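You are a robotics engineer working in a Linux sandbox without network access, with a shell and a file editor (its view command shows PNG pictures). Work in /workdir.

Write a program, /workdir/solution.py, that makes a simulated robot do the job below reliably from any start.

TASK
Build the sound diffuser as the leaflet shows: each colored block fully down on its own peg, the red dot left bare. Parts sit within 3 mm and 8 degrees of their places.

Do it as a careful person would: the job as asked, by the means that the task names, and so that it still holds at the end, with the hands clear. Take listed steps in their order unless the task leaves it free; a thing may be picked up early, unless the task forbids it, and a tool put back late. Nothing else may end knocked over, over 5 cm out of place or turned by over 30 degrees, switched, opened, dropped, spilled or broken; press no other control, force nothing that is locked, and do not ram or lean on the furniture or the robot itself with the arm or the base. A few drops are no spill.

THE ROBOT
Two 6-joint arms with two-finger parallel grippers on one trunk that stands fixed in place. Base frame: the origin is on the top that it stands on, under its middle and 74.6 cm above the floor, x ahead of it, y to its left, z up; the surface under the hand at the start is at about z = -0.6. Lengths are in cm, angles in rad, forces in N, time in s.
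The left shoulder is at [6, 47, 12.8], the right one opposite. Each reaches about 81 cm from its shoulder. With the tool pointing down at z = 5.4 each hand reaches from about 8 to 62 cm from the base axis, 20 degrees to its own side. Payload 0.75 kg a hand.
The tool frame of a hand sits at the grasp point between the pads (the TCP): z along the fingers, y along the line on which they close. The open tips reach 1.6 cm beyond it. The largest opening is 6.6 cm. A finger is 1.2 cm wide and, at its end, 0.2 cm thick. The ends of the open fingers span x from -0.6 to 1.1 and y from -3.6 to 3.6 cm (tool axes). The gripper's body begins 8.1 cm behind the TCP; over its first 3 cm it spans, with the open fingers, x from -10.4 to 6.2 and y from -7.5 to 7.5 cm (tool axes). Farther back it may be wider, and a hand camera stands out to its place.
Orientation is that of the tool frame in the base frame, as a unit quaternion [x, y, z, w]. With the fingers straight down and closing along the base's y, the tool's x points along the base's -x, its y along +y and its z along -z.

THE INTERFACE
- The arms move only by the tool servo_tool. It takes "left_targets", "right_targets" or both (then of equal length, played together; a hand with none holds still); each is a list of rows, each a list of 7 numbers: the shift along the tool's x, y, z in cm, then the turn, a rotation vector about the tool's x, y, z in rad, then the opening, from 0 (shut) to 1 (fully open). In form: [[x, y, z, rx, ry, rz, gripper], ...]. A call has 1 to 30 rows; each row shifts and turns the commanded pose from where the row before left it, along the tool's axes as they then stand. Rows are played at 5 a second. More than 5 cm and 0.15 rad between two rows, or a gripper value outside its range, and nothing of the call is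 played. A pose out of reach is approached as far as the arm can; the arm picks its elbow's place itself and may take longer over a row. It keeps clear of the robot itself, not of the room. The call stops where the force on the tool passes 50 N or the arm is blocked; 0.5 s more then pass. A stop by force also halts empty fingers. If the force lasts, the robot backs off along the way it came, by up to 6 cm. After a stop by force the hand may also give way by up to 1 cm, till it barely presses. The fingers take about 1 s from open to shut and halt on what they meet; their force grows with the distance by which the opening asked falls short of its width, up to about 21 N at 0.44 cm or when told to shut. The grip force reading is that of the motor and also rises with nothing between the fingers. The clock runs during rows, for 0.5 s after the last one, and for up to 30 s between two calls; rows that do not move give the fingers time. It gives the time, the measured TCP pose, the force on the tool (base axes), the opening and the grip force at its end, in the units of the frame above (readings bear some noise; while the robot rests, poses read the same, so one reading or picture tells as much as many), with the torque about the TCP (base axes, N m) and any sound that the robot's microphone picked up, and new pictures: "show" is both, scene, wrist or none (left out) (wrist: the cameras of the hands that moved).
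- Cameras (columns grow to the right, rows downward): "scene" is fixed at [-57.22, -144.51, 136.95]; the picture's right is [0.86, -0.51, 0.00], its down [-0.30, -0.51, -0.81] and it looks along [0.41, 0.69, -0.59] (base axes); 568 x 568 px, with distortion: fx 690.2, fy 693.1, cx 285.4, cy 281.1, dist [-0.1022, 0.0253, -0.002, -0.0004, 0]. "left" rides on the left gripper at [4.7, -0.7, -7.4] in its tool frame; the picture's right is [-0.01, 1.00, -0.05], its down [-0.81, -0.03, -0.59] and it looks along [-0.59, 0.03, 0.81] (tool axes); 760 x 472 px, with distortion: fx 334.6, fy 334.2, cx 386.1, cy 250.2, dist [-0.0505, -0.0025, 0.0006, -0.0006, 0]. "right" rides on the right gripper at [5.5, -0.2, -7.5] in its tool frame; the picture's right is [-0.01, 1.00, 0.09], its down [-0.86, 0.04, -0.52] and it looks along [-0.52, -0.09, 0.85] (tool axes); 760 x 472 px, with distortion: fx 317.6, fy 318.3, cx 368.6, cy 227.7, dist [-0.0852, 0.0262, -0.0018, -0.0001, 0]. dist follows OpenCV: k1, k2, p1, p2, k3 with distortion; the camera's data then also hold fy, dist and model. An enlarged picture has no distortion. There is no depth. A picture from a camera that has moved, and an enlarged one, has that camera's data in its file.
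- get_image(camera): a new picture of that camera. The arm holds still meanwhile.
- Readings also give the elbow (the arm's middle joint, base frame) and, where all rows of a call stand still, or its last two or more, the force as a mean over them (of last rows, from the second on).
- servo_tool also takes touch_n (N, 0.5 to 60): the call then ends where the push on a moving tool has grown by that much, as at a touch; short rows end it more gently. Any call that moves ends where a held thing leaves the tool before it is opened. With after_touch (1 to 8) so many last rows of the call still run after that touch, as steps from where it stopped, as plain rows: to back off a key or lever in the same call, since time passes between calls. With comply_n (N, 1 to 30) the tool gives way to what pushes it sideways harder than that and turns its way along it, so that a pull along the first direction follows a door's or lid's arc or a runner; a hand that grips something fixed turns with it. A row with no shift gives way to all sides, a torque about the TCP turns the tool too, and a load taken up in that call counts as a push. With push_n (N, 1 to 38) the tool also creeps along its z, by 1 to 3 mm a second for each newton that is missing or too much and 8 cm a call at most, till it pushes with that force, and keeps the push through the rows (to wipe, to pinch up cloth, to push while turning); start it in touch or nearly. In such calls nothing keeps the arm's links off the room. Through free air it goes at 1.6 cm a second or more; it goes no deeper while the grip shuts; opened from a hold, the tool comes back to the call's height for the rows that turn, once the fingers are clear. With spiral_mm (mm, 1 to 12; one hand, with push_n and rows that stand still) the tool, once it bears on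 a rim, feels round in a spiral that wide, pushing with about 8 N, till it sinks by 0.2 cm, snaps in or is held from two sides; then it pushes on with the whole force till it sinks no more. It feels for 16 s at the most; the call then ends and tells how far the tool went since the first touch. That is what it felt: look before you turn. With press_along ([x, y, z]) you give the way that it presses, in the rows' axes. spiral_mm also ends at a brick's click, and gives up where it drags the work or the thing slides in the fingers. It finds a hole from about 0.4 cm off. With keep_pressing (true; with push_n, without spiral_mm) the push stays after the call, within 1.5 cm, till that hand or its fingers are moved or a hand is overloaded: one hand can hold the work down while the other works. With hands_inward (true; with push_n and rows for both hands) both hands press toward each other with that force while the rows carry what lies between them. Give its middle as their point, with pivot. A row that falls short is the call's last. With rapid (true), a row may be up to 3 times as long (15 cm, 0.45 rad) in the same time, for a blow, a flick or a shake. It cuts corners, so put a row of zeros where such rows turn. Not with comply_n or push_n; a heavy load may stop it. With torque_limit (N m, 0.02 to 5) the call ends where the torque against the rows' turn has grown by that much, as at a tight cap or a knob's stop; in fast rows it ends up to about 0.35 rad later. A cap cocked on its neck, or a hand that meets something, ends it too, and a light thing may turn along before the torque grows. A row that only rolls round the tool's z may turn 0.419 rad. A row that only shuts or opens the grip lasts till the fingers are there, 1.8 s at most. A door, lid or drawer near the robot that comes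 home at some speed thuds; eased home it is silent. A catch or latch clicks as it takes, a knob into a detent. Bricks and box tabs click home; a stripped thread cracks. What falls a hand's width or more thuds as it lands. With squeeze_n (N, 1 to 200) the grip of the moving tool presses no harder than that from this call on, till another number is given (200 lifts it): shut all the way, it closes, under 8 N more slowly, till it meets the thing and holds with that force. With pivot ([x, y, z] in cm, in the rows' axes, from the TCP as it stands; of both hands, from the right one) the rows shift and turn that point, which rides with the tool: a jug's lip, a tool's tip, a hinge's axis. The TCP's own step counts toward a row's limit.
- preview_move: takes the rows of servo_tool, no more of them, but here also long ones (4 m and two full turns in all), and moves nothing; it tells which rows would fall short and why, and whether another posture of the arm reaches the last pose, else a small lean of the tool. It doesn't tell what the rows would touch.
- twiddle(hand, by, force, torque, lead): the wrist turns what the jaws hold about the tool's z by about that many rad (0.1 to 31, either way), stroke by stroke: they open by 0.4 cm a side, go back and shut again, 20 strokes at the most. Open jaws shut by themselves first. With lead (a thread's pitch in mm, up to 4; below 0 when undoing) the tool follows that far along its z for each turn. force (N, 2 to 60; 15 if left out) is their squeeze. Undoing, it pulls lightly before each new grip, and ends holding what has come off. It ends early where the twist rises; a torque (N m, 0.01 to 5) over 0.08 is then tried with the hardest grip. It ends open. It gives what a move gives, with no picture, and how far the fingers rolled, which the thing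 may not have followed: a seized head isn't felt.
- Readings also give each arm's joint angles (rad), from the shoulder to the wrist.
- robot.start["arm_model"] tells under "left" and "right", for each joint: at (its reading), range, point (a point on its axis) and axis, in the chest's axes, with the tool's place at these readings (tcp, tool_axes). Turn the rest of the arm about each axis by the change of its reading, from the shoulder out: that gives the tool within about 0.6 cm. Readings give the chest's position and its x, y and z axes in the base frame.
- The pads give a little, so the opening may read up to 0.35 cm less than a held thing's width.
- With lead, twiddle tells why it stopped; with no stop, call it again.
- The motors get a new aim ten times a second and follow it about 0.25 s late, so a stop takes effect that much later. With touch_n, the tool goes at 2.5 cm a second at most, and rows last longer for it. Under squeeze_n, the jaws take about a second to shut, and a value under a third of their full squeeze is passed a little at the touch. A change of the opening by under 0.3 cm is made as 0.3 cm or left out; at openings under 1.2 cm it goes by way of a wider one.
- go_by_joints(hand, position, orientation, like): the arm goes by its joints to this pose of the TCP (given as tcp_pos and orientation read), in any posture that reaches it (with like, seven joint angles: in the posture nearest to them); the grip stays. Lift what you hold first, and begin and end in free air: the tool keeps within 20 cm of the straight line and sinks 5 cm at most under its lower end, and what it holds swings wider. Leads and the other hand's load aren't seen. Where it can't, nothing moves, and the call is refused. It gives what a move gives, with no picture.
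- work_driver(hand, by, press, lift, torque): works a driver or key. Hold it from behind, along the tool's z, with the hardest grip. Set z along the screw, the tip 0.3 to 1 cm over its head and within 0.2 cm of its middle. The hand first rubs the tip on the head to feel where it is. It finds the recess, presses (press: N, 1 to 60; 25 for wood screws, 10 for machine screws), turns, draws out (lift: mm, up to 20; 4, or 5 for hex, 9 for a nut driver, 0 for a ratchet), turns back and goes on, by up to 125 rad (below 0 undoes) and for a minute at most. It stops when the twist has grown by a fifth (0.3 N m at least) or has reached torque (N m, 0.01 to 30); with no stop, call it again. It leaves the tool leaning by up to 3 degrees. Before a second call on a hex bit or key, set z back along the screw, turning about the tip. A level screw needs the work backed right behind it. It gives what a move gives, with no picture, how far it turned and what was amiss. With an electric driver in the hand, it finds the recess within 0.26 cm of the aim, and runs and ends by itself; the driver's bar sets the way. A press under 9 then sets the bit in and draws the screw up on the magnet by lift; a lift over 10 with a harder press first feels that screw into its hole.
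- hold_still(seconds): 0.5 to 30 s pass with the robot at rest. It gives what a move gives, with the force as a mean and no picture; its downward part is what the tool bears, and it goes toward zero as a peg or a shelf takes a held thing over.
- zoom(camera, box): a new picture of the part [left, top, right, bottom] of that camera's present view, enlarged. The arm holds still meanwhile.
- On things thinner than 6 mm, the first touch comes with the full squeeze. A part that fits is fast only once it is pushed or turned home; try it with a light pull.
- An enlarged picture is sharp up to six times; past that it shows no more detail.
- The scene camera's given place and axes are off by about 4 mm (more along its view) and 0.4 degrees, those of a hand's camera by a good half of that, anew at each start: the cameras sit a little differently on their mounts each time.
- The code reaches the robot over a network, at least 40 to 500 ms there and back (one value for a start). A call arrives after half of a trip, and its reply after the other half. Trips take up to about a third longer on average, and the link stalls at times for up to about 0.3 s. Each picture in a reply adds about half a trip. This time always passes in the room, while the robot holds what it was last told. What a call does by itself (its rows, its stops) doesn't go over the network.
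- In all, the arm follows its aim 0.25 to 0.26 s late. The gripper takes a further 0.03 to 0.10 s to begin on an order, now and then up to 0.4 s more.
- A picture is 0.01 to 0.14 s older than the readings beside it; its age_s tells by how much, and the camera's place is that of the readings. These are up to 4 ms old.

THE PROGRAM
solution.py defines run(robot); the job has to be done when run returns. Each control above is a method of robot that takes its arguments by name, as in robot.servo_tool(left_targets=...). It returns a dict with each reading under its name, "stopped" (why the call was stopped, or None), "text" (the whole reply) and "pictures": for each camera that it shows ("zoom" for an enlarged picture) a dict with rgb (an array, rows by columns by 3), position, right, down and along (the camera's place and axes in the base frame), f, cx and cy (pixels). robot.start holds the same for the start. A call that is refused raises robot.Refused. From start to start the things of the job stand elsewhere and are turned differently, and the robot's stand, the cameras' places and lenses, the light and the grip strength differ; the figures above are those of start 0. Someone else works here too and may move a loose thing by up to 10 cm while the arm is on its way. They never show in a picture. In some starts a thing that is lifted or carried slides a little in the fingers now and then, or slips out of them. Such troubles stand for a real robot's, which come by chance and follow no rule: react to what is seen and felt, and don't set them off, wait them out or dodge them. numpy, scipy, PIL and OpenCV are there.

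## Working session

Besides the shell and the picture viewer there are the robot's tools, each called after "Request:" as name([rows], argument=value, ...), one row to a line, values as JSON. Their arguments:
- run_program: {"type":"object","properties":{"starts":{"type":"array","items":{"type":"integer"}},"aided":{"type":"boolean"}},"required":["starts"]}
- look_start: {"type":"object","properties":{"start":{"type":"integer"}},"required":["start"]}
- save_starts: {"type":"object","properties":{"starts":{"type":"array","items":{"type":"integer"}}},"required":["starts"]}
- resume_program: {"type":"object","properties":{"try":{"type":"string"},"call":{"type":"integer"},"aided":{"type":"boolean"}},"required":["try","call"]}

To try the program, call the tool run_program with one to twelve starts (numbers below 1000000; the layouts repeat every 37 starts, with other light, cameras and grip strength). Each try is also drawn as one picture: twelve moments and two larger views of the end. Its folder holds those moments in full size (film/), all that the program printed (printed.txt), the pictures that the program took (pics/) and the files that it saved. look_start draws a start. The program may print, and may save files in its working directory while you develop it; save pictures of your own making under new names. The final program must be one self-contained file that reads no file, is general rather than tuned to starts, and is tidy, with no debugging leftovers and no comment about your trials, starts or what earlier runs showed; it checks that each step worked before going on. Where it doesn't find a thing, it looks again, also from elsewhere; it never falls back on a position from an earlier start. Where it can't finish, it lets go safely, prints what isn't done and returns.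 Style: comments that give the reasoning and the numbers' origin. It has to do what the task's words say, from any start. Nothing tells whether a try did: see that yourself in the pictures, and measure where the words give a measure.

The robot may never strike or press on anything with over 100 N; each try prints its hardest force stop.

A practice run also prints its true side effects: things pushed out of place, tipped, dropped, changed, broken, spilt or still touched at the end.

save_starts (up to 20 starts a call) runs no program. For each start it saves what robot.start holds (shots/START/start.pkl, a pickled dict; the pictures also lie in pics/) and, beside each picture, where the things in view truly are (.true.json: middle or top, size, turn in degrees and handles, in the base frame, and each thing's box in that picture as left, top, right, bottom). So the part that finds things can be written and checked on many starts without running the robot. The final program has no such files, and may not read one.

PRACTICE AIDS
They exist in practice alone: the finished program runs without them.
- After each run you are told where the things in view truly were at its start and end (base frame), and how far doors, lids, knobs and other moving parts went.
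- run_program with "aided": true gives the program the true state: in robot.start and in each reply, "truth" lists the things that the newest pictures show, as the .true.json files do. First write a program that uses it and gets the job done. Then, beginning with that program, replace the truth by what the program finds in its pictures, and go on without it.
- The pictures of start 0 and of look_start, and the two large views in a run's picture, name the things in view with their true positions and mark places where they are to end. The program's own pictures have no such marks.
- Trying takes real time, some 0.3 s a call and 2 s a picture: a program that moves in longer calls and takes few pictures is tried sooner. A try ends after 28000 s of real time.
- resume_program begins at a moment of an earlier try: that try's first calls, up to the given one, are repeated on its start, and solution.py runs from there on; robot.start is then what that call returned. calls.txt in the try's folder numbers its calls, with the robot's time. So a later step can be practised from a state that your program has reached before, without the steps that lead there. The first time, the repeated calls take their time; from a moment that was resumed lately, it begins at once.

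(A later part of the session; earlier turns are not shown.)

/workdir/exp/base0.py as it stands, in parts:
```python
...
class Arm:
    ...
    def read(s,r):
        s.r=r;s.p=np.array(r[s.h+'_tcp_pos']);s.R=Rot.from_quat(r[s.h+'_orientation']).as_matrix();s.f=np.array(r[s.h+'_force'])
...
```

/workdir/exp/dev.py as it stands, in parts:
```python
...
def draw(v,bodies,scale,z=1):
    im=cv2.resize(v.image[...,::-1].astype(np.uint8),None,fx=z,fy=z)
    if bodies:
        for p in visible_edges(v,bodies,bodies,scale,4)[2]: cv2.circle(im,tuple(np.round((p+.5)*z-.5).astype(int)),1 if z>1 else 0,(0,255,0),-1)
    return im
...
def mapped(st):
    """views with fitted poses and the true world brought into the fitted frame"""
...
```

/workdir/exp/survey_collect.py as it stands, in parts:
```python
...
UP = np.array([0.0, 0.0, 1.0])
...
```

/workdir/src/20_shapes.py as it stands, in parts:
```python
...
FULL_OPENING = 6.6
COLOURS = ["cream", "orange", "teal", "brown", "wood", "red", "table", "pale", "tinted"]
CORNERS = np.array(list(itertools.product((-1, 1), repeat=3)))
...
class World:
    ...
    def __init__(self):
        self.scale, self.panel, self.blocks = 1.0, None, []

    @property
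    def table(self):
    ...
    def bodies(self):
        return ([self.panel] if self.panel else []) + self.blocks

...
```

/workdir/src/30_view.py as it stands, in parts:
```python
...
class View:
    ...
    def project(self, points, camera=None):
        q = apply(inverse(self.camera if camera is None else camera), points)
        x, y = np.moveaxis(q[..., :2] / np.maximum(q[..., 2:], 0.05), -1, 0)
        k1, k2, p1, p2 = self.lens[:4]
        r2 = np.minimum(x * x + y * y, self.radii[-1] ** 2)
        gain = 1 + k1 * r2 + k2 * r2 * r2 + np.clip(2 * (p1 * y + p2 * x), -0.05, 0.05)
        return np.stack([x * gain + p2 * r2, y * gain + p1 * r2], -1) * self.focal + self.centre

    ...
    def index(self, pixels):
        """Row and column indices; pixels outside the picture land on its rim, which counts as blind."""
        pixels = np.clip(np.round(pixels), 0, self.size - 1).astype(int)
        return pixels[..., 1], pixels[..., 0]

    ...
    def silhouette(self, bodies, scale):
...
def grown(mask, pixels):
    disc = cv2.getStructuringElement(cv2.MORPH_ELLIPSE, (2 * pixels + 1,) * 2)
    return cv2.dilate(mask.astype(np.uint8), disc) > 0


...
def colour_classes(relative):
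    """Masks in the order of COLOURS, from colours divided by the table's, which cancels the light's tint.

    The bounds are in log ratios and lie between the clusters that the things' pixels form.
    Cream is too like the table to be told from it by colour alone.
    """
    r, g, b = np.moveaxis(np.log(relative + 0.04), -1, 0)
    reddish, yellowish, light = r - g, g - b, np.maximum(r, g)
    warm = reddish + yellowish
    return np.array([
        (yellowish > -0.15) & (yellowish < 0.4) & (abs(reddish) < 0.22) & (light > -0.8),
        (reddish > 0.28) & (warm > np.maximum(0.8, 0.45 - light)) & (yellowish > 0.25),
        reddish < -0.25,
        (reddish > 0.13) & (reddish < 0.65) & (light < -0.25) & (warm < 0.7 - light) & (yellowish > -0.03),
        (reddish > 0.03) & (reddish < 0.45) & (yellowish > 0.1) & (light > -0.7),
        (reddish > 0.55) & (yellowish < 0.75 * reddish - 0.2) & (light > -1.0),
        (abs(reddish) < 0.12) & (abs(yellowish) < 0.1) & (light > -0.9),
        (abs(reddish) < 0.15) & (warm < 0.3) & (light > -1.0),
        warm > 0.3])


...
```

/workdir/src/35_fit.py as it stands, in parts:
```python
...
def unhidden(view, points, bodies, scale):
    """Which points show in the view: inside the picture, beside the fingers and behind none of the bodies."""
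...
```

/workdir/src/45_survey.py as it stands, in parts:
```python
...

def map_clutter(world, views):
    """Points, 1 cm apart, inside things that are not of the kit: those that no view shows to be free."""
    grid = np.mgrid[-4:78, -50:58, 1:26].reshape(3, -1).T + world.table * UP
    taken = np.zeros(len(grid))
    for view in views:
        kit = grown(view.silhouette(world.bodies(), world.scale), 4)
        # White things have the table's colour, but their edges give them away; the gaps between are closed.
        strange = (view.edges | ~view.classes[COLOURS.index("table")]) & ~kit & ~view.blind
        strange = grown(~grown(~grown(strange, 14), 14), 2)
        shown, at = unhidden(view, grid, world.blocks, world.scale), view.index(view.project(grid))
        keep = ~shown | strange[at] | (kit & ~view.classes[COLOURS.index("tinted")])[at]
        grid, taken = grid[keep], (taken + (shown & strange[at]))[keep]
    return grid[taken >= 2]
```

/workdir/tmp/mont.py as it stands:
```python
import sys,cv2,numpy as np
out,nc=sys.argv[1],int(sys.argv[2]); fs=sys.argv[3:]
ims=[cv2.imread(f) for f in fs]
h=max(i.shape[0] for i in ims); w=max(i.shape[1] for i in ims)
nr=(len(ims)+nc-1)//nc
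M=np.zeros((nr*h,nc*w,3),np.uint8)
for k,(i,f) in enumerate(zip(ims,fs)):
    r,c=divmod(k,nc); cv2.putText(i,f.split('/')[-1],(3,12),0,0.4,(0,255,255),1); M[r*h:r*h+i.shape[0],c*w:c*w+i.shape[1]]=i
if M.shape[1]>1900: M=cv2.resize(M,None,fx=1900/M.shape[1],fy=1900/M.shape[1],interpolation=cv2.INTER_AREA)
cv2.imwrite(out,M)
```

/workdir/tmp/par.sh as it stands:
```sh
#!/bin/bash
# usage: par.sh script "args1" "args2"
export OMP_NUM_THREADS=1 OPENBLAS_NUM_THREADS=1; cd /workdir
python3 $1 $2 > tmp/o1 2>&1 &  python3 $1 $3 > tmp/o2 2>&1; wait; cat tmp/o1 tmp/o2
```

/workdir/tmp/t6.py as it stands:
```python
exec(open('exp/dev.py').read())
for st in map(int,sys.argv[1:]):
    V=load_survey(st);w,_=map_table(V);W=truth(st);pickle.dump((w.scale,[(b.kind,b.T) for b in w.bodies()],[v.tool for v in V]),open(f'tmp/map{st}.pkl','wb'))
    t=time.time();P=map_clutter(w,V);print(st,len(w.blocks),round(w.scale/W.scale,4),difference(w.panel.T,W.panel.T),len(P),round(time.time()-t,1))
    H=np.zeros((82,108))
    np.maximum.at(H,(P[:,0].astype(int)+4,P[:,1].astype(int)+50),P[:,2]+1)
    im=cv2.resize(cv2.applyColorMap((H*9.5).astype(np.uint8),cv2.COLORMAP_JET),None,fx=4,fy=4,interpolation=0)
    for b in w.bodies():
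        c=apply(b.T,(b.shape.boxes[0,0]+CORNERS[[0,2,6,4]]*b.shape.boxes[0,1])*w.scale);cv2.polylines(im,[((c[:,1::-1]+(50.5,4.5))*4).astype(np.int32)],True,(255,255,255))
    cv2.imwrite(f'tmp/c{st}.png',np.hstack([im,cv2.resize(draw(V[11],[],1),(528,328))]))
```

View /workdir/tmp/a.png

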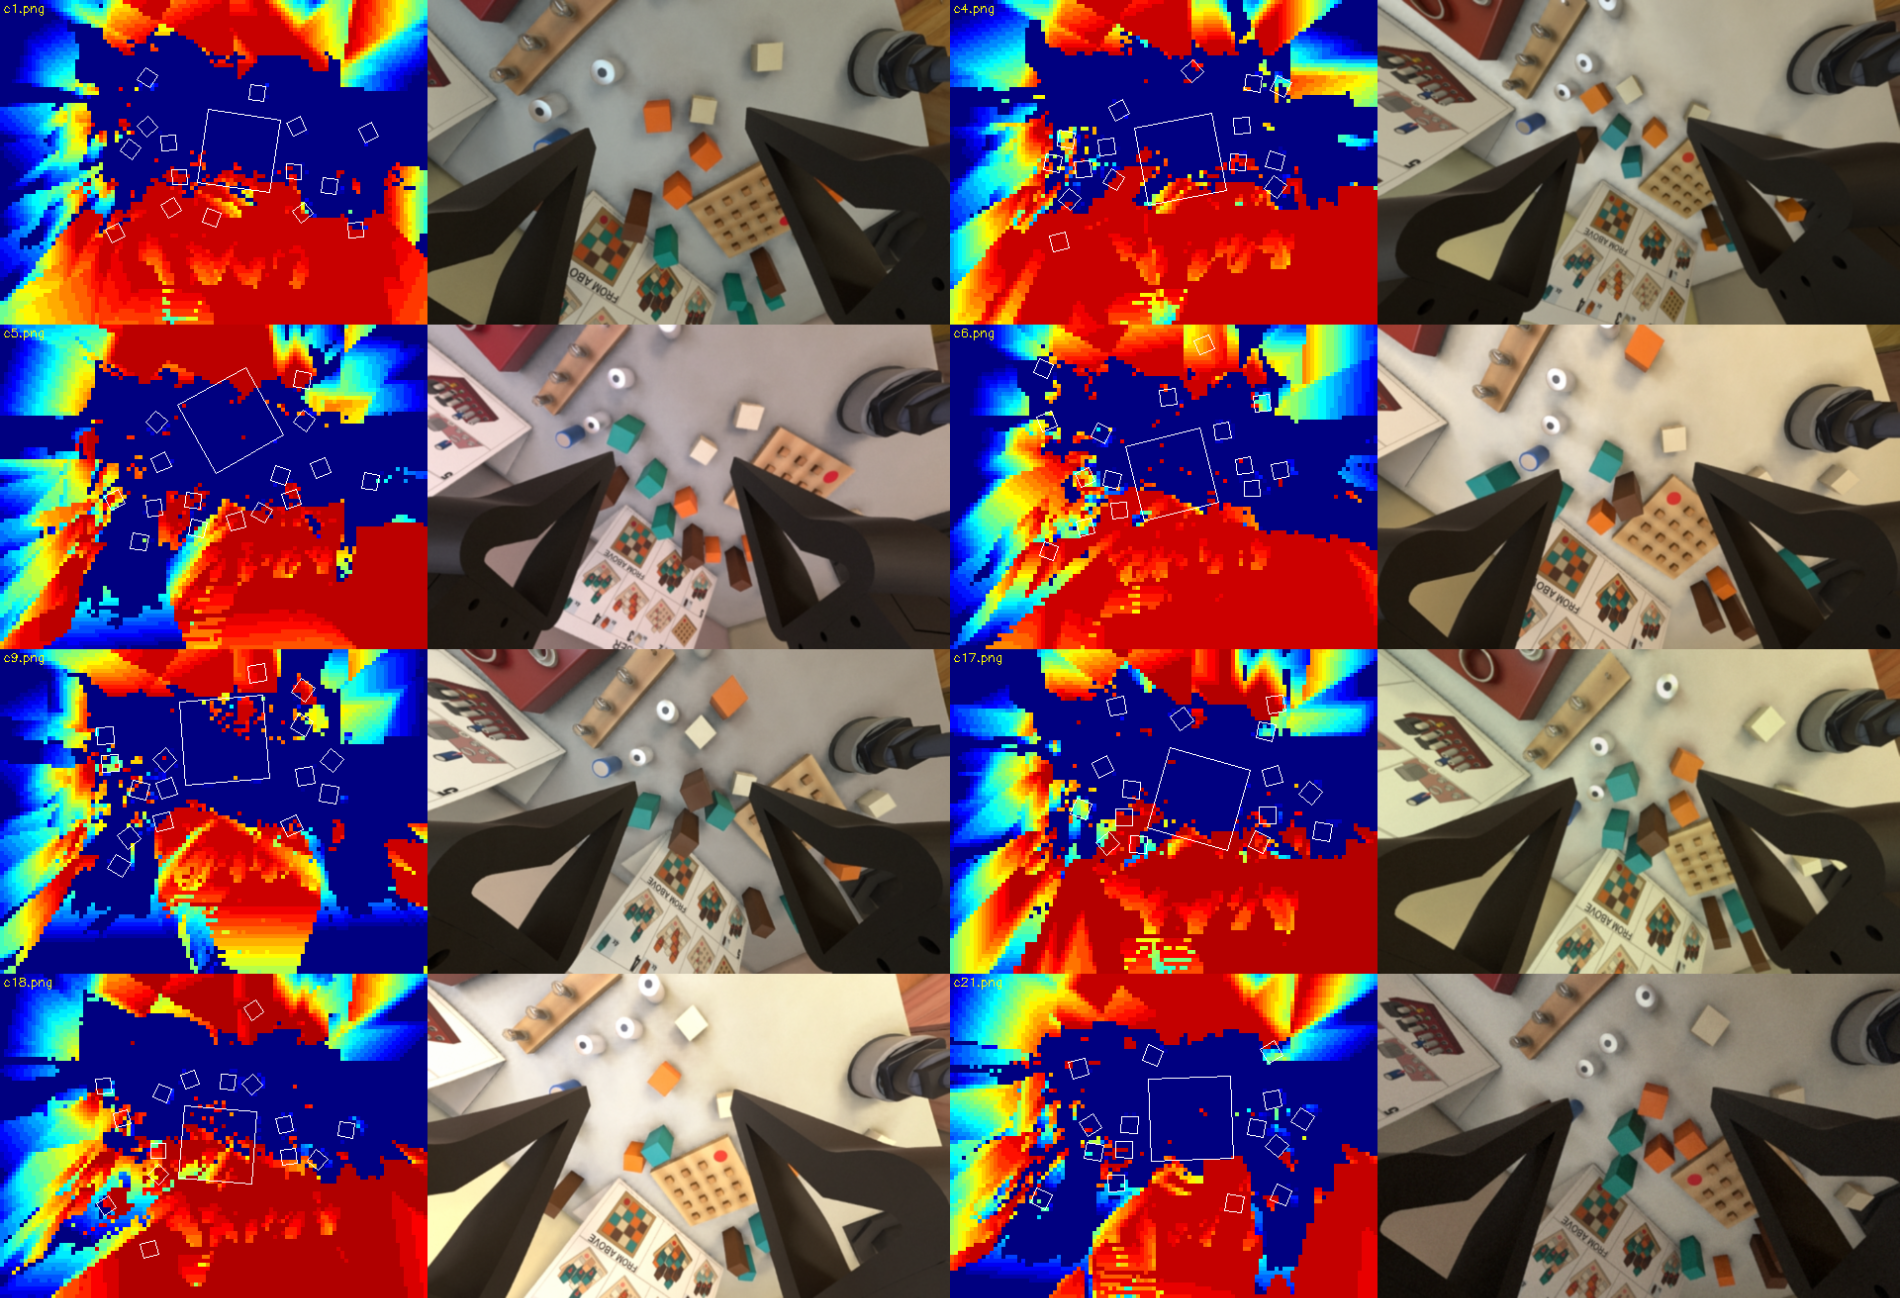

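```bash
cd /workdir && python3 - <<'E'
p='src/45_survey.py';s=open(p).read()
a=s.index('def map_clutter')
s=s[:a]+'''def map_clutter(world, views):
    """Points, 1 cm apart, inside things that are not of the kit: columns from the table up that no view sees through."""
    grid = np.moveaxis(np.mgrid[-4:74, -44:56, 1:15], 0, -1) + (world.table + 0.5) * UP
    points = grid.reshape(-1, 3)
    taken, free = np.zeros((2, len(points)))
    for view in views:
        kit = view.silhouette(world.bodies(), world.scale)
        known = grown(kit, 4) | view.blind
        # White things have the table's colour, but their edges give them away; the gaps between are closed.
        strange = (view.edges | ~view.classes[COLOURS.index("table")]) & ~known
        strange = ~grown(~grown(strange, 15), 14) & ~known
        clear = ~strange & ~grown(known, 5) | kit & ~view.classes[COLOURS.index("pale")]
        shown, at = unhidden(view, points, world.blocks, world.scale), view.index(view.project(points))
        taken, free = taken + (shown & strange[at]), free + (shown & clear[at])
    solid = ((taken >= 2) & (taken > 4 * free)).reshape(grid.shape[:3])
    return grid[np.cumprod(solid, axis=2) > 0]
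'''
open(p,'w').write(s)
s=open('tmp/t6.py').read()
a=s.index("    V=load");b=s.index("    H=np")
s=s[:a]+"    w,V=mapped(st);t=time.time();P=map_clutter(w,V);print(st,len(P),round(time.time()-t,1))\n"+s[b:]
s=s.replace("H*9.5","H*16").replace("cv2.resize(draw(V[11],[],1),(528,328))","cv2.resize(J,(528,328))").replace("    cv2.imwrite","""    J=draw(V[11],[],1);Q=P[(P[:,1]>-32)&(P[:,1]<-12)&(P[:,0]<58)&(P[:,0]>10)]
    for p in V[11].project(Q): cv2.circle(J,tuple(p.astype(int)),1,(0,255,0),-1)
    cv2.imwrite""")
open('tmp/t6.py','w').write(s)
E
tmp/par.sh tmp/t6.py "1 4 5 6" "9 17 18 21"; python3 tmp/mont.py tmp/a.png 2 tmp/c{1,4,5,6,9,17,18,21}.png
```

```text
1 21515 1.5
4 21542 1.4
5 20287 1.4
6 29765 1.4
9 19122 1.5
17 22571 1.5
18 27576 1.4
21 17541 1.5
```

View /workdir/tmp/a.png

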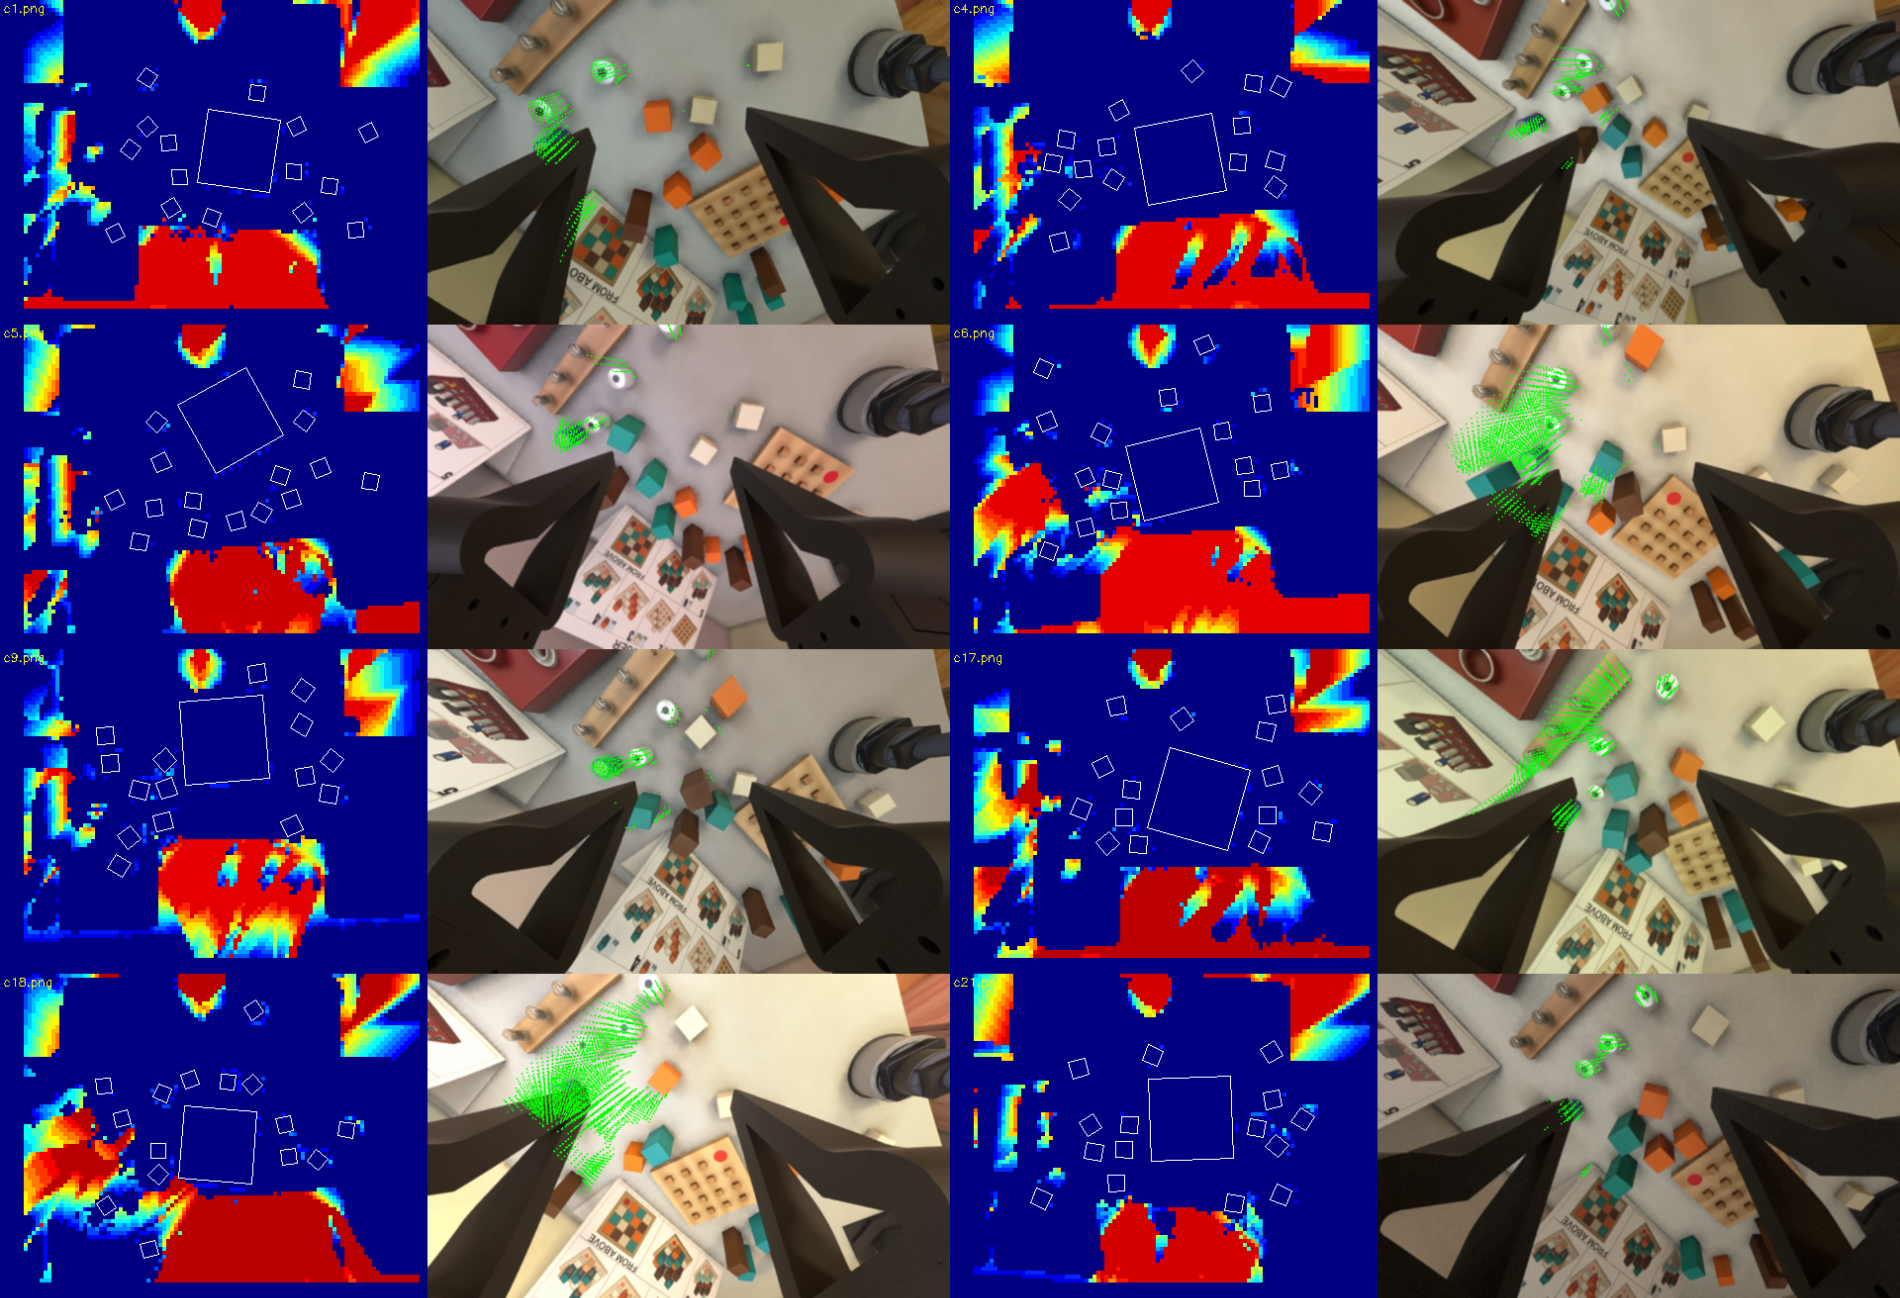

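```bash
cd /workdir && python3 - <<'E'
p='src/45_survey.py';s=open(p).read()
s=s.replace('COLOURS.index("table")','COLOURS.index("pale")')
s=s.replace('''    return grid[np.cumprod(solid, axis=2) > 0]
''','''    # Higher up, too few views overlap to clear the air: there only what goes on from below counts.
    solid[..., 7:] = np.cumprod(solid[..., 7:], axis=2)
    solid = np.cumsum(solid[..., ::-1], axis=2)[..., ::-1] > 0
    return grid[solid & solid[..., 3:4]]       # what is lower than 4 cm is a shadow or no danger
''').replace(": columns from the table up that no view sees through",": those that hardly any view sees through")
open(p,'w').write(s)
p='src/30_view.py';s=open(p).read()
s=s.replace("        (abs(reddish) < 0.12) & (abs(yellowish) < 0.1) & (light > -0.9),\n","").replace("(abs(reddish) < 0.15) & (warm < 0.3) & (light > -1.0)","(abs(reddish) < 0.15) & (abs(yellowish) < 0.22) & (light > -1.0)")
open(p,'w').write(s)
p='src/20_shapes.py';s=open(p).read()
s=s.replace('"table", "pale"','"pale"')
s=s.replace("""        self.scale, self.panel, self.blocks = 1.0, None, []
""","""        self.scale, self.panel, self.blocks = 1.0, None, []
        self.fixtures, self.clutter = [], None     # boxes as (pose, half sizes); a grid of distances
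""")
open(p,'w').write(s)
E
tmp/par.sh tmp/t6.py "5 6" "9 18"; python3 tmp/mont.py tmp/a.png 2 tmp/c{5,6,9,18}.png
```

```text
5 27893 1.3
6 29414 1.3
9 23835 1.3
18 28227 1.3
```

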